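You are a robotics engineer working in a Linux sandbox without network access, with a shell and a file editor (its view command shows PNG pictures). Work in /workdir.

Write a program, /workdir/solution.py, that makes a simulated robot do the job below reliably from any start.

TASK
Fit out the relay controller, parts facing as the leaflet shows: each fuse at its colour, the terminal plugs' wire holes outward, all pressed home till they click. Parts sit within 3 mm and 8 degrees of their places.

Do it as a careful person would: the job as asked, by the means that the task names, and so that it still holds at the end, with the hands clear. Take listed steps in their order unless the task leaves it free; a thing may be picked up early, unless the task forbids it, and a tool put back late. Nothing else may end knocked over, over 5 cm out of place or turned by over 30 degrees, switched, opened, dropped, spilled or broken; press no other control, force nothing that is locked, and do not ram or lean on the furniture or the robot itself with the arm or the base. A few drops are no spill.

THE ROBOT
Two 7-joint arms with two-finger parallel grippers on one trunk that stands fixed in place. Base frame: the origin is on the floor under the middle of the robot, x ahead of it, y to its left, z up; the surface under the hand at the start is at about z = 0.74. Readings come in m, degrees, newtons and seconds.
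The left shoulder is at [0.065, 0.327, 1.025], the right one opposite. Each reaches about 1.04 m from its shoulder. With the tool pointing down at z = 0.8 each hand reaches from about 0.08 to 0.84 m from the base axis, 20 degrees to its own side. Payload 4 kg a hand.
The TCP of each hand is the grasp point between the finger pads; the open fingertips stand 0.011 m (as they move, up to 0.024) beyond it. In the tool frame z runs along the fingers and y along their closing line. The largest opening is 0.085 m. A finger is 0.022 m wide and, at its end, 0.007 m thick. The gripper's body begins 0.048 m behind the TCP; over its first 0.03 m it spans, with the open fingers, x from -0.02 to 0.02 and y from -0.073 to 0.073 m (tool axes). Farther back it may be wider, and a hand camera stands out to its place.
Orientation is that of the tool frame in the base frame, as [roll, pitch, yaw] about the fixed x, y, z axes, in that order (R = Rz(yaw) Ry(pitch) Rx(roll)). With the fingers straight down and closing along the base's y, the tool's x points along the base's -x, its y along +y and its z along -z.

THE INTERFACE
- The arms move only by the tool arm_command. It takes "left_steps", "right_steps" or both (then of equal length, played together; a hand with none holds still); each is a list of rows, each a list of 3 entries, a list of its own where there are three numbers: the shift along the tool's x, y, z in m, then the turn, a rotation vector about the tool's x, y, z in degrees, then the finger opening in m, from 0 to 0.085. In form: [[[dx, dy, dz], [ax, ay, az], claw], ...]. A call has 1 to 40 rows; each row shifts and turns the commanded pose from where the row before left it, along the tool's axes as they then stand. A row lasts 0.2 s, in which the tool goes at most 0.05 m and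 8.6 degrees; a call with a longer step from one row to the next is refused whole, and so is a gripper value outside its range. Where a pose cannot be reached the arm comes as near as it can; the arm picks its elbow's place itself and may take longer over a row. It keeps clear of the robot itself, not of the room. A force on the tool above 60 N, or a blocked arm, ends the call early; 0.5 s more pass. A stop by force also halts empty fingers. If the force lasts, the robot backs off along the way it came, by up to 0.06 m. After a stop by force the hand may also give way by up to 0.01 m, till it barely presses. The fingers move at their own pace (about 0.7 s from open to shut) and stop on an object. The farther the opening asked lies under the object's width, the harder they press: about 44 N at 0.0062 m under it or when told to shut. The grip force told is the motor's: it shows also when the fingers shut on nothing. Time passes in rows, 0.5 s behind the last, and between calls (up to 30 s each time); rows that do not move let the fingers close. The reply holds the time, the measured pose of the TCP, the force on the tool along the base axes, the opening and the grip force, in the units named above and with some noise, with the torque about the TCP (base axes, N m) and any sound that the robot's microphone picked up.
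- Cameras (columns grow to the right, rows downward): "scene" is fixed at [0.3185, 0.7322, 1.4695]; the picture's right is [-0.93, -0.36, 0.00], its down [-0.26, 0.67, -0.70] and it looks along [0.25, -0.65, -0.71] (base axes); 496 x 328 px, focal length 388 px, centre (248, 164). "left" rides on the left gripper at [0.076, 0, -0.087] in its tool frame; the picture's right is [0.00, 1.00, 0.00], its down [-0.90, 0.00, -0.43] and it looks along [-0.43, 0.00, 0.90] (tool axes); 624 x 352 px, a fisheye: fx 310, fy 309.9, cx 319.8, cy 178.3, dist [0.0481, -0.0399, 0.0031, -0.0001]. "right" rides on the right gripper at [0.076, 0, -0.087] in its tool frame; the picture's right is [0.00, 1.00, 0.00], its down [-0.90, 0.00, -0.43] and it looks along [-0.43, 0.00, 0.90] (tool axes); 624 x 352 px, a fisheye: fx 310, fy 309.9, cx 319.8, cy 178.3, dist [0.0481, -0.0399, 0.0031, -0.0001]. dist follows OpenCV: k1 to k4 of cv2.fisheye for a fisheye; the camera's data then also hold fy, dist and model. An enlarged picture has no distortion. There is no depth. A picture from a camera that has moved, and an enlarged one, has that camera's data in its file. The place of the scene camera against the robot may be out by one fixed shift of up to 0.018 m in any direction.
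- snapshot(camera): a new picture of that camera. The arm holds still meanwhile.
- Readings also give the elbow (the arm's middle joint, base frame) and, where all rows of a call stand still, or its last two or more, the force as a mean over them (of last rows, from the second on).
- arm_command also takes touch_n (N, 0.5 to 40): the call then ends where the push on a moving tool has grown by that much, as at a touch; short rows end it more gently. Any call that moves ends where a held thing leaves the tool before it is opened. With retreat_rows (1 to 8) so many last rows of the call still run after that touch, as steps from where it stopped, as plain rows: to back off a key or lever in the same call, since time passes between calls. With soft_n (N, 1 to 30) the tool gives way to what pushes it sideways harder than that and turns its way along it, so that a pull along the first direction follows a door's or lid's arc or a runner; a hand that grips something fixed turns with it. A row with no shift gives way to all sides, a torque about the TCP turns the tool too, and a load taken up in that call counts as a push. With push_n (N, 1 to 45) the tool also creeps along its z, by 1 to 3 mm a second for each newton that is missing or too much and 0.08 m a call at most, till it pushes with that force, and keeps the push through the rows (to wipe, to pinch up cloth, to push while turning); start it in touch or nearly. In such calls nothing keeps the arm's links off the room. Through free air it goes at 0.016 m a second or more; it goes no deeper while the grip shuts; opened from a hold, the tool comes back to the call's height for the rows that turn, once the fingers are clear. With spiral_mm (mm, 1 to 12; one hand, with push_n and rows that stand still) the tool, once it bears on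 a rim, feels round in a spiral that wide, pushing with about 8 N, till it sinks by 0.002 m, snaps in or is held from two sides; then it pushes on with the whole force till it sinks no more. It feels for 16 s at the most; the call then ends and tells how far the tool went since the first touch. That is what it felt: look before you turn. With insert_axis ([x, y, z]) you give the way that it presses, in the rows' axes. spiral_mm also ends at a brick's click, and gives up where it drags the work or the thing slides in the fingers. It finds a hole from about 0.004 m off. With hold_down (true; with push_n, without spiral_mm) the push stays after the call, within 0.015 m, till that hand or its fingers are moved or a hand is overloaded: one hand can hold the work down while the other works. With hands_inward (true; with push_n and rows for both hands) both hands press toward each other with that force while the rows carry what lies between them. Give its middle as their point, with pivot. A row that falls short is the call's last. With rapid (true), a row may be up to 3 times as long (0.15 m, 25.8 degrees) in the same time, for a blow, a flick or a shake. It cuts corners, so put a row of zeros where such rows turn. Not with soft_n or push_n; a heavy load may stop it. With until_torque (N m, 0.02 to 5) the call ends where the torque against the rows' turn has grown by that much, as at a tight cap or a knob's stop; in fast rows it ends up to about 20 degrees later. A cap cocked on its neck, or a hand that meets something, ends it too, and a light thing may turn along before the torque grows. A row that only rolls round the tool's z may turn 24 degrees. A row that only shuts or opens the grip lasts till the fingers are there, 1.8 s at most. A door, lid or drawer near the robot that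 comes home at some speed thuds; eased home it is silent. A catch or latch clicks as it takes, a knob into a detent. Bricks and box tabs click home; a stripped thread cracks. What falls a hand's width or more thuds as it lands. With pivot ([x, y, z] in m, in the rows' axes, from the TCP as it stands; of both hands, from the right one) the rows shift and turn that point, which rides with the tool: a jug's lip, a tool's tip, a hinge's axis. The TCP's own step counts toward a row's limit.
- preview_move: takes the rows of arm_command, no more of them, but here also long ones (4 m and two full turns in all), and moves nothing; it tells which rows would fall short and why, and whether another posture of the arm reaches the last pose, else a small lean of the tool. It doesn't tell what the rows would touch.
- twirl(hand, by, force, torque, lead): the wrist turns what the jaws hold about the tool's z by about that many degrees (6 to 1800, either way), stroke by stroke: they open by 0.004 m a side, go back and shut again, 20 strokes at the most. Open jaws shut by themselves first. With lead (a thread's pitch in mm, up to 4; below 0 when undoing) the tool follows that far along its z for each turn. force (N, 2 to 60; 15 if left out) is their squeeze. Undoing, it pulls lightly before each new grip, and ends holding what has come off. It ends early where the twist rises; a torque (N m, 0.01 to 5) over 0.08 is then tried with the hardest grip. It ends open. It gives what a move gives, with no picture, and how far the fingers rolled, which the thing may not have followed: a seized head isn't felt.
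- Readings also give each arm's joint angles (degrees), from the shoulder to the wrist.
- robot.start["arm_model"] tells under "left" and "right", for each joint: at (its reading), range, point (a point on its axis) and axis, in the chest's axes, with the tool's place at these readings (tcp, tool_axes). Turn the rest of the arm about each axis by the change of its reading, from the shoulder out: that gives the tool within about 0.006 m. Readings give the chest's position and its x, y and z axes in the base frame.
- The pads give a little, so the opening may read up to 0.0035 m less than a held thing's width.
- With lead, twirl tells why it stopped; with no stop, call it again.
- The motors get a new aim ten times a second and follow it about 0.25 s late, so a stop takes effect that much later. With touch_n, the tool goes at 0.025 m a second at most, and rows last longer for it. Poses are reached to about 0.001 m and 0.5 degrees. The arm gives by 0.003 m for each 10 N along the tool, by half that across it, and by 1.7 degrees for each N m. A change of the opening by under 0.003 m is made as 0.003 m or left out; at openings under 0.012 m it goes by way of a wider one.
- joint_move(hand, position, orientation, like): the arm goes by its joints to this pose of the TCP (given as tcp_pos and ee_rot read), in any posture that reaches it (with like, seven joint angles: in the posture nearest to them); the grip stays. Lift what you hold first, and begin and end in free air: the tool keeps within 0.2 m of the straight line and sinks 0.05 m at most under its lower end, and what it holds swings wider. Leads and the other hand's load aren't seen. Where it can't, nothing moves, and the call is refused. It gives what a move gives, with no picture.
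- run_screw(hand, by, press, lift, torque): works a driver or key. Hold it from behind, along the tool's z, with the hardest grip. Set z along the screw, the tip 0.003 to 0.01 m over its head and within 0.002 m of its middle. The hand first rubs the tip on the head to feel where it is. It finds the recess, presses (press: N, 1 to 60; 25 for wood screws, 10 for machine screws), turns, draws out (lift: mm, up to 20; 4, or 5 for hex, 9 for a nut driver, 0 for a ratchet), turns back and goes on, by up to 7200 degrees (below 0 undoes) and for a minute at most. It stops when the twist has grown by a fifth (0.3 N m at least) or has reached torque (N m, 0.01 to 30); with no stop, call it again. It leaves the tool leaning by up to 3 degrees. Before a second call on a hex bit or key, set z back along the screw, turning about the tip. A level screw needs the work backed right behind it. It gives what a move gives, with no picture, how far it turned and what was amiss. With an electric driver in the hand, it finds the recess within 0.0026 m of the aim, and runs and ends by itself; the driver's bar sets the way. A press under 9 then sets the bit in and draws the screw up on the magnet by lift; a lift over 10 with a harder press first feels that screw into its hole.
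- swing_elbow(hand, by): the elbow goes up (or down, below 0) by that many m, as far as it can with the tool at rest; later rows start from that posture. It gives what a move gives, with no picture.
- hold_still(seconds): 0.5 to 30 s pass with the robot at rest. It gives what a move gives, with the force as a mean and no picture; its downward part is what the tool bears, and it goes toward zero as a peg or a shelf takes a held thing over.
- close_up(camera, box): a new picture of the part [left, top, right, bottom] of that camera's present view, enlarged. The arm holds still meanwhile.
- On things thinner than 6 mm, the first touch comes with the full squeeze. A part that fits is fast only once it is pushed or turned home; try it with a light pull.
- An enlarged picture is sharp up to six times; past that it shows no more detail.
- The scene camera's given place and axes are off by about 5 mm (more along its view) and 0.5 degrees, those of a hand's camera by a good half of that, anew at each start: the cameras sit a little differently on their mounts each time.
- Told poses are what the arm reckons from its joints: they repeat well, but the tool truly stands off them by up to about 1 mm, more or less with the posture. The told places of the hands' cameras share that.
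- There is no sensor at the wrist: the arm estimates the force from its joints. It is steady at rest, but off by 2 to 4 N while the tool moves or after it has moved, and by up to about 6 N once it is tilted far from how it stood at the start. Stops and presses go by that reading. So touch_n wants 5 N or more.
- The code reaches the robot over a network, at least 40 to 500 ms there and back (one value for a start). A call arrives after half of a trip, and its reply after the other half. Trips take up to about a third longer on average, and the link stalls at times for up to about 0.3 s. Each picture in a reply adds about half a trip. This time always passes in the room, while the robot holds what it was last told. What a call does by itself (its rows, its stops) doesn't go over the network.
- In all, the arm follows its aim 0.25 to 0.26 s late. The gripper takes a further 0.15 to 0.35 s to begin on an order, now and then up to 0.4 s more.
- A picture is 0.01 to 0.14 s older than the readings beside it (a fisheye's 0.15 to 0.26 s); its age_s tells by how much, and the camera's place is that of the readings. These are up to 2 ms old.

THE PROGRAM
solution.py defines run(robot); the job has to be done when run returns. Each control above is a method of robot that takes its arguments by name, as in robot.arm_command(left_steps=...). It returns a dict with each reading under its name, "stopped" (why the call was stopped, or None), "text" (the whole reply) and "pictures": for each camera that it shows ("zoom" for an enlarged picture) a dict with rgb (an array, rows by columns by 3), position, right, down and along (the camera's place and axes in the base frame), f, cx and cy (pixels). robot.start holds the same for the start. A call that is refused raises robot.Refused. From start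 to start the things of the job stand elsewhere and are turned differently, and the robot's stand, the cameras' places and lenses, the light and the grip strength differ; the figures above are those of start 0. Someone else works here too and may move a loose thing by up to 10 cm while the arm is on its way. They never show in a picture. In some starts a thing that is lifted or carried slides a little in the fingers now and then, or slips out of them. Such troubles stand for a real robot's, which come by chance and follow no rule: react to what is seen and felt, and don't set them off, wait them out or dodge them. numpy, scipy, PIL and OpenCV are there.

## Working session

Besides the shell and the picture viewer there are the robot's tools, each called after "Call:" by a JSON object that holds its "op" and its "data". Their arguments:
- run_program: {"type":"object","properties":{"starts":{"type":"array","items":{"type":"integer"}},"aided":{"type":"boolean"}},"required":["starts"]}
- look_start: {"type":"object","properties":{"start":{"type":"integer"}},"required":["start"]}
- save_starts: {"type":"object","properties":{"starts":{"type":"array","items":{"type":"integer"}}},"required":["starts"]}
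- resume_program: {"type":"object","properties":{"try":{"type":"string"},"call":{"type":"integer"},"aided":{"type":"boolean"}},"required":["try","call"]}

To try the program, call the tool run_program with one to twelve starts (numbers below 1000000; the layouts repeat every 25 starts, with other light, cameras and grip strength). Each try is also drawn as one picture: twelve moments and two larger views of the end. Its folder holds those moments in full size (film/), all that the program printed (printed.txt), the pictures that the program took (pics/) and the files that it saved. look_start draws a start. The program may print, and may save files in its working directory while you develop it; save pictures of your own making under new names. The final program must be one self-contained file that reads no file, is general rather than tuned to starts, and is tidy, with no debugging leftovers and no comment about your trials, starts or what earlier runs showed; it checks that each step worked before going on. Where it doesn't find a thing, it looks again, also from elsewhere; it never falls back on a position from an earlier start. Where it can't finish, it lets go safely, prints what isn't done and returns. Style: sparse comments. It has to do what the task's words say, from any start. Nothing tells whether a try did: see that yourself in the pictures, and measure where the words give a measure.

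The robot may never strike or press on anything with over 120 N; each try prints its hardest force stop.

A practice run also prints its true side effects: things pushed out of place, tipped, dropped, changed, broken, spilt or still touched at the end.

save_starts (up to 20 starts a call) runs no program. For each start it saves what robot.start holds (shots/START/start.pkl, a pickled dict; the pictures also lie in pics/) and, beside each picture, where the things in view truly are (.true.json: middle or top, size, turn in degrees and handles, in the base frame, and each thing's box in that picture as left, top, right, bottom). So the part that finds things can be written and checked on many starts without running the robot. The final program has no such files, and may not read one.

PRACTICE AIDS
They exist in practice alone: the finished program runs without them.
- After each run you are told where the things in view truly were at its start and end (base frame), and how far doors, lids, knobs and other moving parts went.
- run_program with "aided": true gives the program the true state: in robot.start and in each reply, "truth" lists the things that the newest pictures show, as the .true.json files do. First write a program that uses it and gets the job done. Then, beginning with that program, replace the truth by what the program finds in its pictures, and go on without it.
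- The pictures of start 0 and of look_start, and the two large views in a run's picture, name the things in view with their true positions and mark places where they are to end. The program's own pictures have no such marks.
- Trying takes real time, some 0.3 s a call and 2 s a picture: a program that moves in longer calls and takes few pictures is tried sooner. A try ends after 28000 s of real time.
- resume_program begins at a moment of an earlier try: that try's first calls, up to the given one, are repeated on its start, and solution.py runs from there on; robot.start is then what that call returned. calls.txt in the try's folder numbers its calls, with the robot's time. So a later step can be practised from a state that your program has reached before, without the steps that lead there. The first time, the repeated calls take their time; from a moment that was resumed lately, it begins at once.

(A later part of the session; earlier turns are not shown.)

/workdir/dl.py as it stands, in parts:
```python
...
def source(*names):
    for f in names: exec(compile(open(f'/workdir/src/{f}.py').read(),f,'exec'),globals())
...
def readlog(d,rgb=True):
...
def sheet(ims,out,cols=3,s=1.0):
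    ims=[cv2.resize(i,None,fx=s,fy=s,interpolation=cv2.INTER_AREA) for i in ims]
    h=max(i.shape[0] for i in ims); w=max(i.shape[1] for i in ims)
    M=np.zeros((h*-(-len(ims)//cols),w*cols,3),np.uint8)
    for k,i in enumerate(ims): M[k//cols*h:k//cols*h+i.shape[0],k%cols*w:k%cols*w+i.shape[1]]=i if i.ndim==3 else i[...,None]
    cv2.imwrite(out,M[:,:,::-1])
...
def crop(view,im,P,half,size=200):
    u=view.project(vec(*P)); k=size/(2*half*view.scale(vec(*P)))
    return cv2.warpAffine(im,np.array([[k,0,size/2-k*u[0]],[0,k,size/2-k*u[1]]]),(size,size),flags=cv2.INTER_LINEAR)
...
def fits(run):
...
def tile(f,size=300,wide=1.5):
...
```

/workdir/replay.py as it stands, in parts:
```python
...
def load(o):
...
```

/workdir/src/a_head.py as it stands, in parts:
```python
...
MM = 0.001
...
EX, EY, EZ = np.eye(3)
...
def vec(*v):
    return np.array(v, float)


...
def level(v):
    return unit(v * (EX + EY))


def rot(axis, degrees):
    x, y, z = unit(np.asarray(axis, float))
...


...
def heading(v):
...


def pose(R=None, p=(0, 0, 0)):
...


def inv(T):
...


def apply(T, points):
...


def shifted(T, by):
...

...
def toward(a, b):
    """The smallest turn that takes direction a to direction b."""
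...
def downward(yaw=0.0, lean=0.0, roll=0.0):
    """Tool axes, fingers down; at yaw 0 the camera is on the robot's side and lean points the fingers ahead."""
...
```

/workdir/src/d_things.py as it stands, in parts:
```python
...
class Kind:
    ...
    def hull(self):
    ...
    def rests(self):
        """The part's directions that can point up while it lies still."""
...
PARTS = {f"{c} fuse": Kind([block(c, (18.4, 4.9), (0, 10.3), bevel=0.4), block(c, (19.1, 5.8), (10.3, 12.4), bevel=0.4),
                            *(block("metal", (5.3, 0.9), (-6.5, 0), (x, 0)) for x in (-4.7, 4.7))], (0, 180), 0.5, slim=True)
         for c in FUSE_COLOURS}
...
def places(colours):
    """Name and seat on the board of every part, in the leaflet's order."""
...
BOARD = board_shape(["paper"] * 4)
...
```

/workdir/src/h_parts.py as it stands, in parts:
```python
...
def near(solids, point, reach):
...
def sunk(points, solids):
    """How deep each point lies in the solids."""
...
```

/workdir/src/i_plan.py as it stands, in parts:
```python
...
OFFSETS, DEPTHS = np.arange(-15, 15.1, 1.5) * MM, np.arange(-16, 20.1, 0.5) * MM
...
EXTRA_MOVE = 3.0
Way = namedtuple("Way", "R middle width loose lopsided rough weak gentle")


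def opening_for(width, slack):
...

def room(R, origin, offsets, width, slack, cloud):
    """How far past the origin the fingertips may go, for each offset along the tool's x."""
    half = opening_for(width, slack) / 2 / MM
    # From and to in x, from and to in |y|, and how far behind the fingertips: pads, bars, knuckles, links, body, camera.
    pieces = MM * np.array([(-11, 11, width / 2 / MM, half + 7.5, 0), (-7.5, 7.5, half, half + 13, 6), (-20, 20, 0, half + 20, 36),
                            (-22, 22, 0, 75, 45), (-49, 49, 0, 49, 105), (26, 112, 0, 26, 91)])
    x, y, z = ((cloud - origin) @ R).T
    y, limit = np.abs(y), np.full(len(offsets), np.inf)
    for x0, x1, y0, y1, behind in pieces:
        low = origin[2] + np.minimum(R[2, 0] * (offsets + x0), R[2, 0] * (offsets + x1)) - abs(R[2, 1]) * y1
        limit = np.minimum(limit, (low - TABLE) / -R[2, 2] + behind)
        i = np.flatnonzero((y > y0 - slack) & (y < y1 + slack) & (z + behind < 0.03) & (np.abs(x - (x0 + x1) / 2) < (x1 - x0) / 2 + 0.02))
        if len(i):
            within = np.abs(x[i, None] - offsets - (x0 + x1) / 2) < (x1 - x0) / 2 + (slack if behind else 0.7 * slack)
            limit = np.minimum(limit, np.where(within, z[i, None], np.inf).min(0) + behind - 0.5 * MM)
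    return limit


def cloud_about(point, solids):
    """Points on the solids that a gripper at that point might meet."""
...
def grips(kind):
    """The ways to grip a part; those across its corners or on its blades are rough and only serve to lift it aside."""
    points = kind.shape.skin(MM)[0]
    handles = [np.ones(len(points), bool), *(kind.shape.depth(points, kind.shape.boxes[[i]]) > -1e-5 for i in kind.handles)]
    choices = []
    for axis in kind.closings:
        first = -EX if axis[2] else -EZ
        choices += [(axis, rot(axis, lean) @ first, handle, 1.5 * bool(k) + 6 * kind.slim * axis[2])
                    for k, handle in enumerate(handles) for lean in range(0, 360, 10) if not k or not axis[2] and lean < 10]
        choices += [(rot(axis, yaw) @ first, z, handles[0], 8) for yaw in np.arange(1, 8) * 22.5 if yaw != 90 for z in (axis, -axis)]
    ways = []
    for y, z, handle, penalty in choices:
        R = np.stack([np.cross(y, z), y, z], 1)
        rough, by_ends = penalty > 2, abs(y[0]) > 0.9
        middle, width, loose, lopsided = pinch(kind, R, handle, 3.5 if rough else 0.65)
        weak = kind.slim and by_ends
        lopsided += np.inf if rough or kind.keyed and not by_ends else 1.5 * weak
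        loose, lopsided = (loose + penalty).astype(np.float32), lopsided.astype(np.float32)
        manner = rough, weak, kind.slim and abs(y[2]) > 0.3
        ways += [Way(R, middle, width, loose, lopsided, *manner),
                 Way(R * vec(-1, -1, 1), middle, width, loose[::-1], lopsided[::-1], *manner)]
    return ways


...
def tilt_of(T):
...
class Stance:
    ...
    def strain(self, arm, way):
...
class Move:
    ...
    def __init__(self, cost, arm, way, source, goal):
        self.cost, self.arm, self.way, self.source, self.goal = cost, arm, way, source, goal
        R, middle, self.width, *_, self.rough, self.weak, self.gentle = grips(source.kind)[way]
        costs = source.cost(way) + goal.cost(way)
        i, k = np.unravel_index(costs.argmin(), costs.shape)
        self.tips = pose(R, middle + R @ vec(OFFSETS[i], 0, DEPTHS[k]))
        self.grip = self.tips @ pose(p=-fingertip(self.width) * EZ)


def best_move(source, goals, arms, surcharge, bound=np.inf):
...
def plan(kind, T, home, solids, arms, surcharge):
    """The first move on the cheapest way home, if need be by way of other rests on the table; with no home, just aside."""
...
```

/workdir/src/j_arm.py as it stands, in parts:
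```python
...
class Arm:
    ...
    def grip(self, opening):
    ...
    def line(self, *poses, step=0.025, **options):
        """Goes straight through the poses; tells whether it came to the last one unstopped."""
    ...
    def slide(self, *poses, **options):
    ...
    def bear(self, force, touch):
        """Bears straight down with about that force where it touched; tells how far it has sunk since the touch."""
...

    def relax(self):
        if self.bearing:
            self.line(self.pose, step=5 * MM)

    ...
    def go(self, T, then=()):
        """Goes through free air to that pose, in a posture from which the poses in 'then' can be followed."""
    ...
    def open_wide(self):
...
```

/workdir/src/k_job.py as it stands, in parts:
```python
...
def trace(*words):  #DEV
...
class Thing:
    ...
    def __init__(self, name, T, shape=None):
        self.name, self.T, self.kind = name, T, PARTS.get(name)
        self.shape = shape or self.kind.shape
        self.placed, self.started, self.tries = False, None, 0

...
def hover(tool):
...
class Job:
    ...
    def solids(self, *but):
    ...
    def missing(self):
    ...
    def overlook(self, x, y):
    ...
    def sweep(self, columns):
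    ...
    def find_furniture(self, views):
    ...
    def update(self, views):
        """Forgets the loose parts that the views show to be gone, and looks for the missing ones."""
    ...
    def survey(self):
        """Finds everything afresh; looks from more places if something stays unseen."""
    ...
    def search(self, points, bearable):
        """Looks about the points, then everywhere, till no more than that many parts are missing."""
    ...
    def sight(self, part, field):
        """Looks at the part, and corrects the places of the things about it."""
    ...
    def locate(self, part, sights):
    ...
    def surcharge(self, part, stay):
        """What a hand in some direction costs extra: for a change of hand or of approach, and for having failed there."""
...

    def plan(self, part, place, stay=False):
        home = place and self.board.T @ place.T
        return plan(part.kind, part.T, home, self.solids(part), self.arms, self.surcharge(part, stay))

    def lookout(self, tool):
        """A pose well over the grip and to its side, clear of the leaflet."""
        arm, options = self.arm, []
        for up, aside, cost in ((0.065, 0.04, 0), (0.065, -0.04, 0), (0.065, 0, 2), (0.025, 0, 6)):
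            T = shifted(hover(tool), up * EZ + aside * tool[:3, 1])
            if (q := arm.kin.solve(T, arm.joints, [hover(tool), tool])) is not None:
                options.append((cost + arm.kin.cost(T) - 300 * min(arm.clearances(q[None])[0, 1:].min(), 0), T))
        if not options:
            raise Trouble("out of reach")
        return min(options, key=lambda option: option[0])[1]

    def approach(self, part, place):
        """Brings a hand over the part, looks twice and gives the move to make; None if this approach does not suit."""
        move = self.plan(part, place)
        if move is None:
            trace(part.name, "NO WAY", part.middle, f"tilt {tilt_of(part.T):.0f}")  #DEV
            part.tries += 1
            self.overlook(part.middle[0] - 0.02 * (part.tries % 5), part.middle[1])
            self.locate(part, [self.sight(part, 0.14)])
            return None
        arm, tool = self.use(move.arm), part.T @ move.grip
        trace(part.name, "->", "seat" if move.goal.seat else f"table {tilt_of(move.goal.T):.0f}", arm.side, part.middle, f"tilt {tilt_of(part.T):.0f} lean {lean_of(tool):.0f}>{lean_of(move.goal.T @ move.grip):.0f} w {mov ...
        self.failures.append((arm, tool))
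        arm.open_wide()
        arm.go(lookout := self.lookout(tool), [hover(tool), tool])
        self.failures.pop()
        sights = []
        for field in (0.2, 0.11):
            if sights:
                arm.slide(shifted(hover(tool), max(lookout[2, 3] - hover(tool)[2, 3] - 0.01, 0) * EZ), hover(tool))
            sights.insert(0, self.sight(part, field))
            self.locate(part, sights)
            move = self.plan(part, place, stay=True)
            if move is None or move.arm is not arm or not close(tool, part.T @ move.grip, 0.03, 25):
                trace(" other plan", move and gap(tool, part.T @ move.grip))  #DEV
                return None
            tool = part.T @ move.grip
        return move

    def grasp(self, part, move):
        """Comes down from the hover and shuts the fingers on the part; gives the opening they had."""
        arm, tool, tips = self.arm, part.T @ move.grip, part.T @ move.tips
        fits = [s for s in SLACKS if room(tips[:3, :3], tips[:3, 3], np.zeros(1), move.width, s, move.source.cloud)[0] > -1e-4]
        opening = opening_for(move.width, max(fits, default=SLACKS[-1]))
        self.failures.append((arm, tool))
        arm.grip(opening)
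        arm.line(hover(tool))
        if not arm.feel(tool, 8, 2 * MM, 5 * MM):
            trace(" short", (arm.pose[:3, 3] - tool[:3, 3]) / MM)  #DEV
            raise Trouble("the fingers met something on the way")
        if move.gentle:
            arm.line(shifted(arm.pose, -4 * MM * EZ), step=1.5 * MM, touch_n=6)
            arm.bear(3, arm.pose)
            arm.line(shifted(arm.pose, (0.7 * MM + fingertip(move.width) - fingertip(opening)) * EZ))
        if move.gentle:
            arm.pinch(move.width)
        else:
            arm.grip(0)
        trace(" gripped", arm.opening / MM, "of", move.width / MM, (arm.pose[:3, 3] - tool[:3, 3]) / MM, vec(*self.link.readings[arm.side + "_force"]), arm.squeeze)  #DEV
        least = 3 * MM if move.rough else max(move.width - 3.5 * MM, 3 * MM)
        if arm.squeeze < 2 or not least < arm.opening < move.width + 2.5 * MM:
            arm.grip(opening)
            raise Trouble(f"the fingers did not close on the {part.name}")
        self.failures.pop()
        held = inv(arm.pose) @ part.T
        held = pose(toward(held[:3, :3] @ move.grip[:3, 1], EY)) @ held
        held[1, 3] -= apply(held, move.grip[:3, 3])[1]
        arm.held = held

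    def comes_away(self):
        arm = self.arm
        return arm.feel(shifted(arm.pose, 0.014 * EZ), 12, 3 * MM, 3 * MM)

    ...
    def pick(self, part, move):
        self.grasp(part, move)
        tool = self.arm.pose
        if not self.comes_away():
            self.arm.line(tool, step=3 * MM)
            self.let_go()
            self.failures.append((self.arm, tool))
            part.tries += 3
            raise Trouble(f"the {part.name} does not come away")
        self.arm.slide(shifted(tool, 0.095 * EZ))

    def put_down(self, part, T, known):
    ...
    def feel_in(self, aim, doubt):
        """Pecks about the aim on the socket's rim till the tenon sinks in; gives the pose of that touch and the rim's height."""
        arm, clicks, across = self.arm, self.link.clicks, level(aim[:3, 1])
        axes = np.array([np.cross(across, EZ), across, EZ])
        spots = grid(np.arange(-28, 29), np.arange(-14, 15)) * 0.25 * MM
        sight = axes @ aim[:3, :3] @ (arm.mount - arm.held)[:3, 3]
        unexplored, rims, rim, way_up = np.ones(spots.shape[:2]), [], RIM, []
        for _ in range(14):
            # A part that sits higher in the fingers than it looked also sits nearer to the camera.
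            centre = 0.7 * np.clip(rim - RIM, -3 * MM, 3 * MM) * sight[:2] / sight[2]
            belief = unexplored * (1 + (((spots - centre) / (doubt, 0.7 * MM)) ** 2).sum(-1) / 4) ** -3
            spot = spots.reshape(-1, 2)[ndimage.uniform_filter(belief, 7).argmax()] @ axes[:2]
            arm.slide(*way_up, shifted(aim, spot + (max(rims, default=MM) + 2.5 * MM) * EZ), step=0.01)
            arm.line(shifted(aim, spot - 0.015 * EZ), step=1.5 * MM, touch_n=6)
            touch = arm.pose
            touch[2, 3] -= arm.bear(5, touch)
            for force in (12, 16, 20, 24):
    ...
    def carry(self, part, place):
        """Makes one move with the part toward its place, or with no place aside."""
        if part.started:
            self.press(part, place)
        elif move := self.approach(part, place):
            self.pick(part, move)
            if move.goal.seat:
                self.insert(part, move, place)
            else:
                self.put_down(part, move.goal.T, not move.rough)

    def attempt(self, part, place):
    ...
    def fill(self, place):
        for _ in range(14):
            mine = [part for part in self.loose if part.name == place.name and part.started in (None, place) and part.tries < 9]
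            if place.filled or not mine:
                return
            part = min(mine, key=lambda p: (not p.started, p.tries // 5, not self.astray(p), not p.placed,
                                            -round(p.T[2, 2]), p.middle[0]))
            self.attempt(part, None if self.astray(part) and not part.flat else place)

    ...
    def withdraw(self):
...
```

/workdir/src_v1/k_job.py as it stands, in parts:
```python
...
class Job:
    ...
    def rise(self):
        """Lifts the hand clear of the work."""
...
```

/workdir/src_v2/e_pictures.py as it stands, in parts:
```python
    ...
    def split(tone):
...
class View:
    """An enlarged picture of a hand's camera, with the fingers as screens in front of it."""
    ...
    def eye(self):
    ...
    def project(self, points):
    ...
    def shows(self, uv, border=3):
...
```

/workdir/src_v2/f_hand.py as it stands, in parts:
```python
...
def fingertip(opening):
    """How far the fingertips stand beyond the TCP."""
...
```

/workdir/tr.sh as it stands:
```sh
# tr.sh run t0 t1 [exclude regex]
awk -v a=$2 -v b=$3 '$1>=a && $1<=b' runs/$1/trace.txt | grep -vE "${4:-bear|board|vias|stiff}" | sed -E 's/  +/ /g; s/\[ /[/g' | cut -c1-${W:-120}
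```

View /workdir/v/s.png

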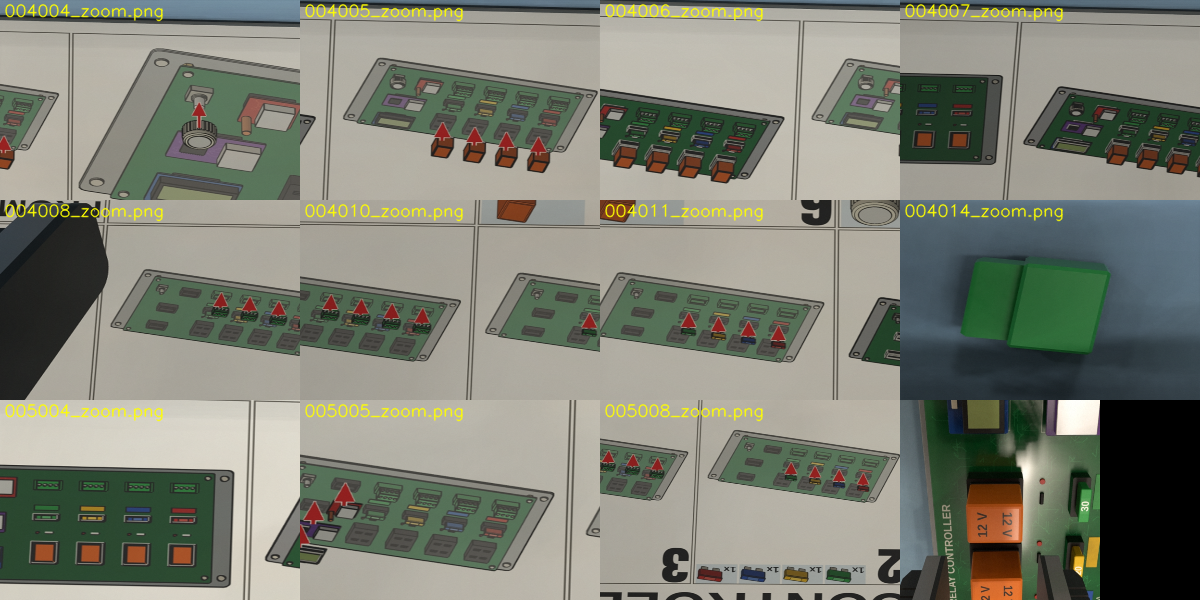

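```bash
cd /workdir && cat xj.sh; python3 - <<'E'
s=open('src/i_plan.py').read()
s=s.replace('''        self.grip = self.tips @ pose(p=-fingertip(self.width) * EZ)
''','''        self.grip = self.tips @ pose(p=-fingertip(self.width) * EZ)
        self.shallow = apply(inv(self.tips), source.kind.hull)[:, 2].min() > -4 * MM
''')
open('src/i_plan.py','w').write(s)
s=open('src/k_job.py').read()
s=s.replace('''        if move.gentle:
            arm.line(shifted(arm.pose, -4''','''        if move.gentle or move.shallow:
            arm.line(shifted(arm.pose, -4''').replace("(0.7 * MM + fingertip(move.width)","(0.5 * MM + fingertip(move.width)")
s=s.replace('''w {move.width / MM:.0f} cost {move.cost:.1f}")  #DEV
        self.failures''','''w {move.width / MM:.0f} cost {move.cost:.1f}", "gentle" * int(move.gentle), "shallow" * int(move.shallow), "rough" * int(move.rough))  #DEV
        self.failures''')
open('src/k_job.py','w').write(s)
E
cat > x9.py <<'E'
def run(robot):
    global JOB
    job=JOB=Job(robot); job.survey(); rng=np.random.default_rng(5)
    for rnd in range(3):
      for place in job.places[:4]:
        try:
            part=[p for p in job.loose if p.name==place.name][0]
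            move=job.approach(part,None) or job.approach(part,None)
            job.pick(part,move); arm=job.arm
            c=apply(job.board.T,vec(rng.uniform(-.1,.06),rng.uniform(-.05,.04),0.06))
            arm.go(pose(downward(rng.uniform(-60,60),rng.uniform(0,25)),c)); n=len(job.missing())
            arm.grip(0.05); job.loose.remove(part); trace("DROPPED",place.name); arm.rise()
            job.search([c],n)
            for _ in range(6):
                mine=[p for p in job.loose if p.name==place.name]
                if not mine or mine[0].placed or not near([(job.board.T,BOARD)],mine[0].middle,0.02): break
                job.attempt(mine[0],None)
            trace("RESULT",place.name,[(p.middle,p.tries) for p in mine])
        except Exception as e:
            import traceback; trace(traceback.format_exc()[-300:]); job.withdraw(); job.survey()
    job.withdraw()
E
bash xj.sh x9.py
```

```text
cd /workdir && cat src/*.py $1 hooks.py rec.py > solution.py && python3 -m py_compile solution.py
```

Call:
{"op": "run_program", "data": {"starts": [4], "aided": true}}

```text
start 4: the program ran to its end; ended at 1273 s after 559 calls; force stops 0; side effects: none; picture: runs/033_start4/film.png
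truly, at the start (base frame, m): red fuse middle [0.63, 0.231, 0.754], turned -90.0 degrees; blue fuse middle [0.5, 0.409, 0.742], turned 75.0 degrees; yellow fuse middle [0.728, -0.001, 0.742], turned -105.0 degrees; green fuse middle [0.657, 0.214, 0.742], turned 67.0 degrees; green terminal plug middle [0.382, 0.224, 0.746], turned 102.0 degrees; green terminal plug middle [0.555, 0.279, 0.756], turned -90.0 degrees; green terminal plug middle [0.481, 0.183, 0.746], turned -106.0 degrees; green terminal plug middle [0.555, 0.183, 0.756], turned -90.0 degrees; blue display module middle [0.492, 0.01, 0.749], turned 121.0 degrees; purple control module middle [0.541, -0.392, 0.749], turned -23.0 degrees; red radio module middle [0.744, -0.207, 0.754], turned -49.0 degrees; white knob middle [0.812, -0.293, 0.748], turned -140.0 degrees; orange relay middle [0.678, 0.318, 0.75], turned 99.0 degrees; orange relay middle [0.734, 0.255, 0.765], turned -89.0 degrees; orange relay middle [0.735, 0.207, 0.765], turned -89.0 degrees; orange relay middle [0.673, 0.153, 0.75], turned -48.0 degrees
truly, at the end (base frame, m):
```

```bash
cd /workdir; awk '/DROPPED/{p=1} p{print} /RESULT/{p=0}' runs/033_start4/trace.txt | grep -vE "bear|vias|stiff|heard|search \[\]|held|down" | cut -c1-135
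```

```text
 262.7 DROPPED blue fuse
 269.2    found blue fuse [ 0.71 -0.04  0.74] err [-0.6 -0.9  0.6] tilt 87/87 yaw -74/-74.0
 269.2 blue fuse -> table 87 left [ 0.71 -0.04  0.74] tilt 87 lean 13>13 w 19 cost 34.2  shallow 
 275.7  locate 1.56 1.01 0.03 err [-0.1 -0.   0.6] tilt 88/87 yaw 106/-74.0
 281.0  locate 1.53 0.33 0.35 err [-0.4  0.   0.6] tilt 87/87 yaw 107/-74.0
 294.8  gripped 19.1 of 19.1 [-1.94 -0.33 -1.06] [1.1 0.8 2. ] 30.5
 320.3 RESULT blue fuse [(array([0.4       , 0.08      , 0.74257643]), 1)]
 358.3 DROPPED yellow fuse
 364.5    found yellow fuse [0.61 0.06 0.76] err [ 0.  -0.6  0.1] tilt 88/87 yaw -158/21.0
 364.5 yellow fuse NO WAY [0.61 0.06 0.76] tilt 88
 369.0  locate 1.6 0.59 0.9 err [ 0.3 -1.1  0.1] tilt 87/87 yaw -159/21.0
 369.0 yellow fuse NO WAY [0.61 0.06 0.76] tilt 87
 372.7  locate 1.53 0.04 0.31 err [ 0.3 -1.   0.1] tilt 87/87 yaw -159/21.0
 372.7 yellow fuse NO WAY [0.61 0.06 0.76] tilt 87
 376.6  locate 1.62 0.24 0.1 err [ 0.2 -0.8  0.1] tilt 87/87 yaw -159/21.0
 376.6 yellow fuse NO WAY [0.61 0.06 0.76] tilt 87
 380.4  locate 1.56 0.13 0.63 err [ 0.4 -0.8  0.1] tilt 87/87 yaw -159/21.0
 380.4 yellow fuse NO WAY [0.61 0.06 0.76] tilt 87
 384.3  locate 1.72 0.35 0.57 err [ 0.1 -1.1  0.1] tilt 87/87 yaw -159/21.0
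 384.3 yellow fuse NO WAY [0.61 0.06 0.76] tilt 87
 387.9  locate 1.59 0.23 0.37 err [ 0.4 -1.1  0.1] tilt 87/87 yaw -159/21.0
 387.9 RESULT yellow fuse [(array([0.61036384, 0.05594783, 0.75507249]), 12)]
 430.0 DROPPED green fuse
 436.4    found green fuse [0.72 0.11 0.74] err [-0.8 -0.7  0.6] tilt 88/87 yaw 94/-86.0
 436.4 RESULT green fuse [(array([0.72120097, 0.11228336, 0.74258674]), 0)]
 567.6 DROPPED blue fuse
 587.6    found blue fuse [0.65 0.01 0.77] err [ 0.5 -0.9  0.1] tilt 87/87 yaw -59/-59.0
 587.6 blue fuse -> table 87 right [0.65 0.01 0.77] tilt 87 lean 3>3 w 19 cost 33.9  shallow 
 600.0  locate 1.53 2.6 0.3 err [-1.6  0.6  0.1] tilt 88/87 yaw 121/-59.0
 604.9  locate 1.47 0.3 0.08 err [-1.4  0.6  0.3] tilt 87/87 yaw -59/-59.0
 620.0  gripped 19.1 of 19.1 [-0.2  -0.35 -2.23] [ 0.2 -1.   1. ] 30.8
 641.0 RESULT blue fuse [(array([0.38      , 0.02      , 0.74257643]), 1)]
 821.8 DROPPED green fuse
 828.3    found green fuse [ 0.62 -0.    0.76] err [-0.5 -0.3  0.3] tilt 88/87 yaw 96/-83.0
 828.3 green fuse -> table 87 left [ 0.62 -0.    0.76] tilt 88 lean 8>7 w 19 cost 35.0  shallow 
 834.6  locate 1.03 0.35 1.34 err [-0.5 -0.   0.1] tilt 88/87 yaw -83/-83.0
 834.6  locate again 1.08 err [-0.5 -0.   0.1] tilt 88/87 yaw -83/-83.0
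 842.0  locate 1.08 0.19 0.4 err [-0.5  0.2  0.1] tilt 88/87 yaw 97/-83.0
 855.9  gripped 19.1 of 19.1 [ 0.55 -3.2  -1.68] [-0.7  0.   6.1] 30.7
 881.4 RESULT green fuse [(array([ 0.42      , -0.08      ,  0.74257643]), 1)]
1018.9 DROPPED blue fuse
1039.1    found blue fuse [ 0.6  -0.02  0.76] err [ 0.9 -0.8  0.3] tilt 177/180 yaw -166/13.0
1039.1 blue fuse -> table 88 right [ 0.6  -0.02  0.76] tilt 177 lean 18>72 w 6 cost 38.2   
1048.9  locate 0.91 2.18 128.7 err [-0.8 -0.7  1.7] tilt 54/180 yaw 2/13.0
1048.9  locate again 0.96 err [-0.8 -0.7  1.7] tilt 54/180 yaw 2/13.0
1048.9  other plan None
1048.9 blue fuse NO WAY [ 0.6  -0.02  0.76] tilt 54
1057.0  locate 1.25 0.88 29.68 err [-0.4 -1.2  2.4] tilt 45/180 yaw -164/13.0
1057.0 blue fuse NO WAY [ 0.6  -0.02  0.76] tilt 45
1061.0  locate 1.32 2.59 136.14 err [ 0.5 -0.9 -0. ] tilt 180/180 yaw -167/13.0
1061.0 blue fuse -> table 88 right [ 0.6  -0.02  0.76] tilt 180 lean 20>72 w 6 cost 38.2   
1069.4  locate 0.92 0.77 89.97 err [ 1.  -1.4  0.2] tilt 90/180 yaw -81/13.0
1069.4  locate again 0.97 err [ 1.3 -0.1  0.3] tilt 82/180 yaw -30/13.0
1069.4  other plan (0.021756493538760833, 169.08372283697722)
1069.4 blue fuse -> table 88 right [ 0.6  -0.02  0.76] tilt 82 lean 15>2 w 6 cost 33.8   
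1085.7  locate 0.95 3.24 156.23 err [-2.   0.2  0.3] tilt 82/180 yaw -122/13.0
1085.7  locate again 1.0 err [-2.   0.2  0.3] tilt 82/180 yaw -122/13.0
1085.7  other plan (0.005048378529955838, 26.889887438507724)
1085.7 blue fuse -> table 88 right [ 0.6  -0.02  0.76] tilt 82 lean 14>8 w 6 cost 33.9   
1095.8  locate 1.18 1.09 101.17 err [-1.2  0.9 -0. ] tilt 180/180 yaw 13/13.0
1101.7  locate 1.13 1.33 91.95 err [-2.3  0.2 -0.2] tilt 88/180 yaw -169/13.0
1111.7  gripped 0.9 of 5.8 [-0.42 -0.54  0.45] [ 1.6 -1.7  0.4] 23.9
1113.1 TROUBLE Trouble the fingers did not close on the blue fuse
1127.2 RESULT blue fuse [(array([ 0.59865868, -0.02079371,  0.76179251]), 8)]
1256.2 DROPPED green fuse
1264.6    found green fuse [ 0.71 -0.07  0.74] err [294.5  14.5   0.6] tilt 88/87 yaw 164/95.0
1264.6 RESULT green fuse [(array([ 0.714465  , -0.06653781,  0.74257635]), 0)]
```

```bash
cd /workdir && grep -A3 -E "Traceback|Error|Trouble:" runs/033_start4/trace.txt | grep -E "Error|Trouble" | sort | uniq -c; bash tr.sh 033_start4 1240 1275 "bear" | cut -c1-140; python3 - <<'E'
exec(open('/workdir/dl.py').read())
F=[f for f in fits('033_start4') if f['what']=='locate']
ims=[tile(min(F,key=lambda f:abs(f['t']-t)),300,2.4) for t in (369,1048.9,1057,1061,1069,1085,1101)]
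L=readlog('runs/033_start4',False)
P=[(o['time'] if 'time' in o else None,p) for n,k,o in L if isinstance(o,dict) for p in o['pictures'].values()]
last=[p for t,p in P if p.get('file') and 'zoom' in p['file']][-2:]
best=None
for p in last:
    p['rgb']=cv2.imread(p['file'])[:,:,::-1].copy(); v=View(p,np.zeros(3),np.ones(3),np.eye(4),0.085); c=vec(0.7145,-0.0665,0.7426)
    if v.shows(v.project(c)): best=crop(v,v.rgb,c,0.05,300)
sheet(ims+[best],'v/s.png',4)
E
```

```text
      5 AttributeError: 'NoneType' object has no attribute 'tips'
1243.9 gripped 19.1 of 19.1 [-0.39 0.16 -1.85] [0.8 -0.8 1.3] 31.0
1256.2 DROPPED green fuse
1264.6 found green fuse [0.71 -0.07 0.74] err [294.5 14.5 0.6] tilt 88/87 yaw 164/95.0
1264.6 search []
1264.6 RESULT green fuse [(array([0.714465 , -0.06653781, 0.74257635]), 0)]
```

View /workdir/v/s.png

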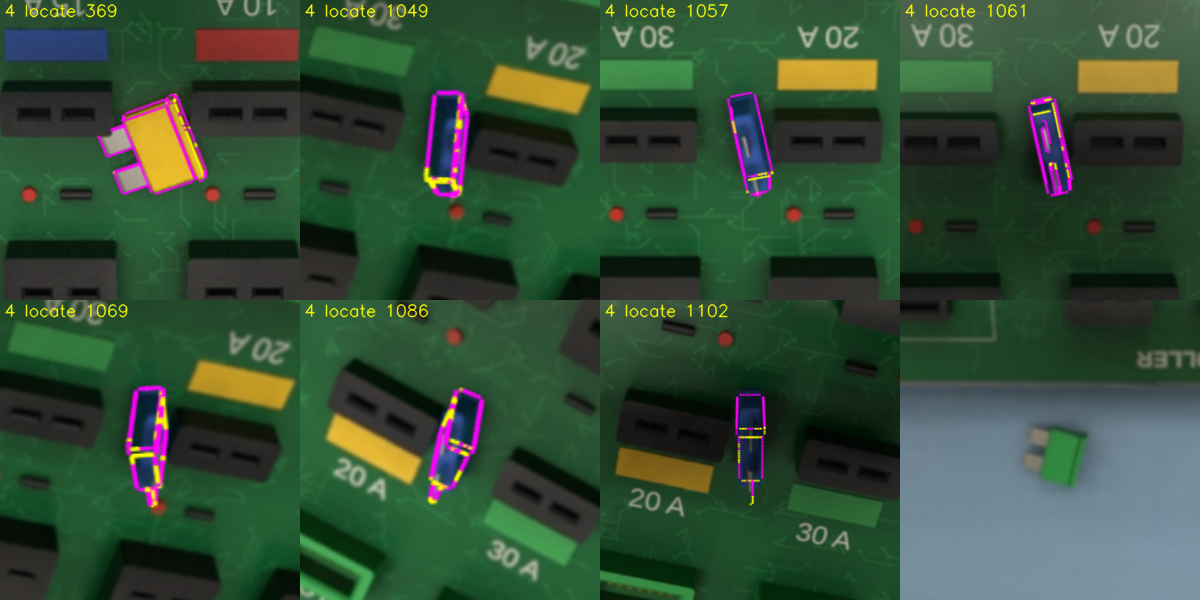

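```bash
cd /workdir && cat rec.py; grep -n -B1 -A1 -E "^ *[0-9]+.*(36[0-9]\.|38[0-9]\.)" runs/033_start4/calls.txt | cut -c1-100 | tail -12; head -3 runs/024_start6/calls.txt | cut -c1-200; head -c 700 x6.py
```

```text
# DEV recorder
import pickle as _pickle
class _Rec:
    def __init__(s, robot):
        s._r = robot; s.start = robot.start; s.Refused = robot.Refused; s._f = open('log.pkl', 'wb'); s._n = 0; s._k = 0; s.truth = None
        s._put('start', {}, robot.start)
    def _put(s, name, k, o):
        if isinstance(o, dict):
            o = dict(o); o['pictures'] = {c: {a: b for a, b in p.items() if a != 'rgb'} for c, p in o.get('pictures', {}).items()}
        _pickle.dump((name, k, o), s._f); s._f.flush()
    def __getattr__(s, name):
        def call(**k):
            s._n += 1
            try: o = getattr(s._r, name)(**k)
            except s.Refused as e:
                s._put(name, k, str(e)); raise
            for p in o.get('pictures', {}).values(): p['k'] = s._k; s._k += 1
            s.truth = o.get('truth') or getattr(s, '__dict__').get('truth')
            s._put(name, k, o); return o
        return call
_run = run
def run(robot):
    _hooks('fits.pkl'); _run(_Rec(robot))
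165-165 371.4 s joint_move
--
171-171 379.1 s joint_move
172:172 380.4 s hold_still
173:173 380.6 s close_up
174:174 383.0 s joint_move
175:175 384.3 s hold_still
176:176 384.6 s close_up
177:177 386.6 s joint_move
178:178 387.9 s hold_still
179:179 388.2 s close_up
180-180 397.8 s joint_move
1 3.6 s joint_move
2 6.5 s joint_move
3 7.9 s arm_command


def run(robot):
    global JOB
    JOB=job=Job(robot); link=job.link
    views=job.sweep(job.SWEEP[2:]); job.find_furniture(views)
    names=job.missing; job.missing=lambda: ['radio module']; job.update(views)
    part=job.loose[0]; place=[p for p in job.places if p.name==part.name][0]
    kind=part.kind
    for w in grips(kind):
        if w.width>0.024: w.loose[:]+=20
    for _ in range(3):
        move=job.approach(part,place)
        if move: break
    job.grasp(part,move); arm=job.arm; T0=arm.pose; s=arm.side; arm.held=None
    def show(w):
        r=link('close_up',camera=s,box=[200,100,440,340]); t=[t for t in r.get('truth',[]) if 'radio' in t['name']]
        print(w,((arm.pose[:3,
```

```bash
cd /workdir && python3 - <<'E'
def rep(a,b,cnt=1):
    global s
    assert s.count(a)>=1,a
    s=s.replace(a,b,cnt)
def cut(a,b,new):
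    global s
    i=s.index(a); j=s.index(b,i); s=s[:i]+new+s[j:]
s=open('src/i_plan.py').read()
rep('''def room(R, origin, offsets, width, slack, cloud):
    """How far past the origin the fingertips may go, for each offset along the tool's x."""
    half = opening_for(width, slack) / 2 / MM''','''def room(R, origin, offsets, width, slack, cloud):
    """How far past the origin the fingertips may go, for each offset along the tool's x; with no width they are shut."""
    half = width and opening_for(width, slack) / 2 / MM''')
rep('''weak gentle")
''','''weak gentle")
Drag = namedtuple("Drag", "cost arm grip shift")
''')
s+='''

def best_drag(kind, T, solids, arms, surcharge):
    """How the shut fingertips can bear on a part and draw it into more open ground; None if they cannot."""
    middle, skin = apply(T, kind.shape.middle), apply(T, kind.shape.skin(1.5 * MM)[0])
    cloud = cloud_about(middle, solids)
    cloud = cloud[(cloud[:, 2] > skin[:, 2].min() + 2 * MM) | (np.linalg.norm(cloud - middle, axis=1) < 0.05)]
    walls = KDTree(cloud[cloud[:, 2] > skin[:, 2].min() + 2 * MM, :2])
    shifts = np.array([np.outer(np.arange(7) * 4 * MM, rot(EZ, a)[:, 0]) for a in range(0, 360, 20)])
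    clear = walls.query((skin + shifts[:, :, None])[..., :2], distance_upper_bound=0.03)[0]
    crowding, hits = np.exp(-clear / (8 * MM)).mean(2), (clear < MM).mean(2)
    gains = 30 * (crowding[0, 0] - crowding) + np.sqrt(np.arange(7))
    gains[np.maximum.accumulate(hits, 1) > hits[0, 0] + 0.02] = -np.inf
    best = Drag(np.inf, None, None, None)
    for R in (downward(yaw) for yaw in range(0, 360, 30)):
        arm = min(arms, key=lambda arm: arm.strain(pose(R, middle + 0.022 * EZ)) + surcharge(arm, R))
        effort = arm.strain(pose(R, middle + 0.022 * EZ)) + surcharge(arm, R)
        for aside in np.arange(-12, 13, 2) * MM if np.isfinite(effort) else ():
            origin, touch = middle + aside * R[:, 1], room(R, middle + aside * R[:, 1], OFFSETS, 0, -3 * MM, skin)
            for path, gain in zip(shifts, gains):
                costs = effort + np.hypot(OFFSETS, aside) / (8 * MM)
                for k, shift in enumerate(path):
                    if costs.min() - gain[k:].max() >= best.cost:
                        break
                    costs[room(R, origin + shift, OFFSETS, 0, MM, cloud) < touch + MM] = np.inf
                    i = costs.argmin()
                    if k and costs[i] - gain[k] < best.cost:
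                        tool = pose(R, origin + R @ vec(OFFSETS[i], 0, touch[i] - fingertip(0)))
                        best = Drag(costs[i] - gain[k], arm, inv(T) @ tool, shift)
    return best if best.arm else None
'''
open('src/i_plan.py','w').write(s)

s=open('src/k_job.py').read()
rep("        self.placed, self.started, self.tries = False, None, 0","        self.placed, self.started, self.tries, self.misses = False, None, 0, 0")
cut('    def plan(self','    def lookout(','''    def plan(self, part, place, stay=False):
        """A move with the part; a drag if no grip fits or several have missed."""
        setting = self.solids(part), self.arms, self.surcharge(part, stay)
        move = plan(part.kind, part.T, place and self.board.T @ place.T, *setting)
        if (move is None or part.misses > 3) and tilt_of(part.T) > 15:
            return best_drag(part.kind, part.T, *setting) or move
        return move

''')
rep('''            part.tries += 1
            self.overlook(part.middle[0] - 0.02 * (part.tries % 5), part.middle[1])''','''            self.overlook(part.middle[0] - 0.02 * (part.tries % 5), part.middle[1])''')
rep('''        trace(part.name, "->", "seat"''','''        if isinstance(move, Drag): trace(part.name, "-> drag", arm.side, move.shift / MM, move.cost)  #DEV
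        if not isinstance(move, Drag): trace(part.name, "->", "seat"''')
cut('''        if move.gentle or move.shallow:''','''        if move.gentle:
            arm.pinch''','''        if move.gentle or move.shallow:
            lower = tool[2, 3] - arm.touch_down(4 * MM)[2, 3]
            arm.line(shifted(tool, (0.5 * MM + fingertip(move.width) - fingertip(opening) - lower) * EZ))
''')
rep('''    def comes_away(self):''','''    def drag(self, part, move):
        arm, tool = self.arm, part.T @ move.grip
        self.failures.append((arm, tool))
        arm.grip(0)
        arm.slide(hover(tool), shifted(tool, 6 * MM * EZ), step=0.01)
        arm.bear(6, touch := arm.touch_down(0.012))
        arm.line(shifted(arm.aim, move.shift), step=2 * MM, touch_n=15)
        trace(" dragged", (touch - tool)[:3, 3] / MM, (arm.pose - touch)[:3, 3] / MM, vec(*self.link.readings[arm.side + "_force"]))  #DEV
        part.T, part.placed, part.misses = shifted(part.T, (arm.pose - touch)[:3, 3] * (EX + EY)), False, 0
        arm.line(hover(arm.pose), step=0.012)
        arm.open_wide()
        self.locate(part, [self.sight(part, 0.14)])

    def comes_away(self):''')
rep('''        self.arm.slide(shifted(tool, 0.095 * EZ))
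''','''        part.misses = 0
        self.arm.slide(shifted(tool, 0.095 * EZ))
''')
rep('''        elif move := self.approach(part, place):
            self.pick''','''        elif isinstance(move := self.approach(part, place), Drag):
            self.drag(part, move)
        elif move:
            self.pick''')
rep('''        part.tries += 1
        missing, origin''','''        part.tries, part.misses = part.tries + 1, part.misses + 1
        missing, origin''')
rep("part.tries < 9]","part.tries < 12]")
rep("for _ in range(14):\n            mine","for _ in range(16):\n            mine")
rep("            part.tries += 3\n","            part.tries += 5\n")
open('src/k_job.py','w').write(s)

s=open('src/j_arm.py').read()
rep('''    def relax(self):''','''    def touch_down(self, most):
        """Goes down till it bears lightly on something; gives the pose of that touch."""
        touch = self.pose
        self.line(shifted(touch, -most * EZ), step=1.5 * MM, touch_n=6)
        touch[2, 3] = self.pose[2, 3]
        touch[2, 3] -= self.bear(4, touch)
        return touch

    def relax(self):''')
open('src/j_arm.py','w').write(s)
E
cat > t29.py <<'E'
exec(open('/workdir/t28.py').read().split('rng=')[0])
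rng=np.random.default_rng(int(sys.argv[1])); idx=2
pl=P[idx]; k=PARTS[pl.name]; solids=F+[(B@p.T,PARTS[p.name].shape) for p in P[:idx]]; n=0; m0=0
while n<8:
    R=rot(EZ,rng.uniform(0,360))@toward(k.rests[np.abs(k.rests[:,1]).argmax()],EZ); c=apply(B,vec(rng.uniform(-.1,.03),rng.uniform(-.06,.045),0))
    T=pose(R,c-vec(*(R@k.shape.middle)[:2],(k.hull@R[2]).min()-1e-4))
    if sunk(apply(T,k.shape.skin(2*MM)[0]),solids).max()>0: continue
    m=plan(k,T,B@pl.T,solids,job.arms,lambda *a:0); m0+=1
    if m is not None: continue
    n+=1; out=''
    for _ in range(3):
        t0=time.time(); d=best_drag(k,T,solids,job.arms,lambda *a:0)
        if d is None: out+=' no drag'; break
        T=shifted(T,d.shift); m=plan(k,T,B@pl.T,solids,job.arms,lambda *a:0); out+=f' {np.round(d.shift[:2]/MM)} {time.time()-t0:.0f}s '+('N' if m is None else 'G' if m.gentle else 't')
        if m: break
    print(m0,np.round(apply(inv(B),c)[:2]*1000),round(heading((inv(B)@T)[:3,0])),out,flush=True)
E
(timeout 400 python3 t29.py 1 > a.txt 2>&1 & timeout 400 python3 t29.py 2 > b.txt 2>&1; wait); cat a.txt b.txt
```

```text
2 [ 7. 12.] 143  [-4.  1.] 0s N [-2.  3.] 0s N [ 1. -4.] 0s N
5 [15.  9.] 28  [ 2. 12.] 0s N [-1. -4.] 0s N [-1.  4.] 0s N
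14 [5. 6.] -52  [ 4. -1.] 0s N [-1.  4.] 0s N [-1. -4.] 0s N
15 [3. 4.] -130  [ 4. -1.] 0s N [ 1. -4.] 0s N [-1.  4.] 0s N
17 [-31.   4.] 9  [6. 5.] 1s N [-1. -8.] 0s N [ 2. 12.] 0s N
18 [-76.  11.] 102  [-1.  8.] 0s N [-1. -8.] 0s N [1. 8.] 0s N
20 [ 4. 11.] 74  [-2.  3.] 0s N [ 1. -8.] 0s N [-1.  8.] 0s N
24 [-77.   6.] 29  [4. 0.] 0s N [ 1. -4.] 0s N [-1.  4.] 0s N
3 [15. 11.] 163  [-3. 16.] 0s N [-1. -8.] 0s N [-1.  8.] 0s N
4 [-35.  13.] 29  [-3.  3.] 0s N [ 1. -4.] 0s N [-1.  4.] 0s N
5 [-32. -37.] -148  [4. 7.] 1s G
6 [-76.   3.] 152  [4. 0.] 0s N [-2.  3.] 0s N [ 1. -4.] 0s N
11 [-67.   5.] 121  [ 2. 12.] 0s N [2. 3.] 0s N [-2. -3.] 0s N
14 [-23.   6.] -101  [ 3. 16.] 0s N [ 1. -8.] 0s N [-1.  8.] 0s N
20 [-55.  10.] 81  [ -2. -12.] 0s N [ 1. -8.] 0s N [-1.  8.] 0s N
30 [-94.   9.] 99  [-4. 24.] 1s t
```

```bash
cd /workdir && python3 - <<'E'
s=open('src/i_plan.py').read()
a='''        choices += [(rot(axis, yaw) @ first, z, handles[0], 8) for yaw in np.arange(1, 8) * 22.5 if yaw != 90 for z in (axis, -axis)]
'''
assert a in s
s=s.replace(a,'''        yaws = np.arange(0, 180, 6 if kind.slim and abs(axis[1]) > 0.9 else 22.5)
        choices += [(rot(axis, yaw) @ first, z, handles[0], 8) for yaw in yaws[yaws % 90 > 0] for z in (axis, -axis)]
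''')
open('src/i_plan.py','w').write(s)
E
(timeout 400 python3 t29.py 1 > a.txt 2>&1 & timeout 400 python3 t29.py 2 > b.txt 2>&1; wait); cat a.txt b.txt
```

```text
(no output)
```

```bash
cd /workdir && sed -i 's/^while n<8:/S="";t00=time.time()\nwhile n<8 and m0<60:/; s/    if m is not None: continue/    S+="N" if m is None else "G" if m.gentle else "t"\n    if m is not None: continue/' t29.py && echo 'print("".join(sorted(S)),(time.time()-t00)/m0)' >> t29.py && (timeout 200 python3 t29.py 1 > a.txt 2>&1 & timeout 200 python3 t29.py 2 > b.txt 2>&1; wait); cat a.txt b.txt
```

```text
GGGGGGGGGGGGGGGGGGGGGGGGGGGGGGGGGGGGGGGGGGGGGGGGGttttttttttt 2.5835469047228496
GGGGGGGGGGGGGGGGGGGGGGGGGGGGGGGGGGGGGGGGGGGGGGtttttttttttttt 2.422141897678375
```

```bash
cd /workdir && cat > xr.py <<'E'


def resumed(robot, s):
    global JOB
    import pickle
    robot.start = pickle.load(open(f'/workdir/shots/{s}/start.pkl', 'rb'))
    job = JOB = Job(robot); job.link('hold_still', seconds=0.5)
    for arm in job.arms: arm.aim = arm.pose; arm.claw = 0
    return job
E
cat xr.py > x10.py; cat >> x10.py <<'E'
def run(robot):
    job=resumed(robot,4); rng=np.random.default_rng(5)
    views=job.sweep([('left',0.1,((0.5,0),(0.62,0))),('right',-0.1,((0.62,0),(0.5,0)))]); job.find_furniture(views)
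    job.missing=lambda: [] if job.loose else ['yellow fuse']; job.update(views)
    for n in range(16):
        try:
            if not job.loose: job.search([job.board.middle],0)
            part=job.loose[0]; part.misses=9*(n%4==0)
            move=job.approach(part,None) or job.approach(part,None)
            if isinstance(move,Drag):
                job.drag(part,move); job.arm.rise(); continue
            job.pick(part,move); arm=job.arm; T=arm.pose
            arm.slide(shifted(T,0.1*level(-T[:3,3])),T); trace("CARRIED",arm.opening/MM,arm.squeeze)
            c=apply(job.board.T,vec(rng.uniform(-.09,.02),rng.choice([.008,.008,-.03]),0.04))
            T=pose(rot(EZ,rng.uniform(-50,50))@T[:3,:3],c)
            arm.go(shifted(T,0.07*EZ)); arm.slide(T)
            arm.grip(0.03); job.loose.remove(part); arm.rise()
            job.search([c],0)
        except Exception as e:
            trace("EXC",repr(e)); job.arm.rise()
    job.withdraw()
E
bash xj.sh x10.py
```

```text
(no output)
```

Call:
{"op": "resume_program", "data": {"try": "runs/033_start4", "call": 179, "aided": true}}

```text
start 4: the program ran to its end; ended at 1042 s after 309 calls; force stops 0; side effects: none; picture: runs/034_start4/film.png
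truly, at the start (base frame, m): red fuse middle [0.63, 0.231, 0.754], turned -90.0 degrees; blue fuse middle [0.5, 0.409, 0.742], turned 75.0 degrees; yellow fuse middle [0.728, -0.001, 0.742], turned -105.0 degrees; green fuse middle [0.657, 0.214, 0.742], turned 67.0 degrees; green terminal plug middle [0.382, 0.224, 0.746], turned 102.0 degrees; green terminal plug middle [0.555, 0.279, 0.756], turned -90.0 degrees; green terminal plug middle [0.481, 0.183, 0.746], turned -106.0 degrees; green terminal plug middle [0.555, 0.183, 0.756], turned -90.0 degrees; blue display module middle [0.492, 0.01, 0.749], turned 121.0 degrees; purple control module middle [0.541, -0.392, 0.749], turned -23.0 degrees; red radio module middle [0.744, -0.207, 0.754], turned -49.0 degrees; white knob middle [0.812, -0.293, 0.748], turned -140.0 degrees; orange relay middle [0.678, 0.318, 0.75], turned 99.0 degrees; orange relay middle [0.734, 0.255, 0.765], turned -89.0 degrees; orange relay middle [0.735, 0.207, 0.765], turned -89.0 degrees; orange relay middle [0.673, 0.153, 0.75], turned -48.0 degrees
truly, at the end (base frame, m): red fuse middle [0.63, 0.231, 0.754], turned -90.0 degrees; blue fuse middle [0.402, 0.08, 0.742], turned 120.0 degrees; yellow fuse middle [0.615, 0.036, 0.755], turned -1.0 degrees; green fuse middle [0.657, 0.214, 0.742], turned 67.0 degrees; green terminal plug middle [0.382, 0.224, 0.746], turned 102.0 degrees; green terminal plug middle [0.555, 0.279, 0.756], turned -90.0 degrees; green terminal plug middle [0.481, 0.183, 0.746], turned -106.0 degrees; green terminal plug middle [0.555, 0.183, 0.756], turned -90.0 degrees; blue display module middle [0.492, 0.01, 0.749], turned 121.0 degrees; purple control module middle [0.541, -0.392, 0.749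], turned -23.0 degrees; red radio module middle [0.744, -0.207, 0.754], turned -49.0 degrees; white knob middle [0.812, -0.293, 0.748], turned -140.0 degrees; orange relay middle [0.678, 0.318, 0.75], turned 99.0 degrees; orange relay middle [0.734, 0.255, 0.765], turned -89.0 degrees; orange relay middle [0.735, 0.207, 0.765], turned -89.0 degrees; orange relay middle [0.673, 0.153, 0.75], turned -48.0 degrees
```

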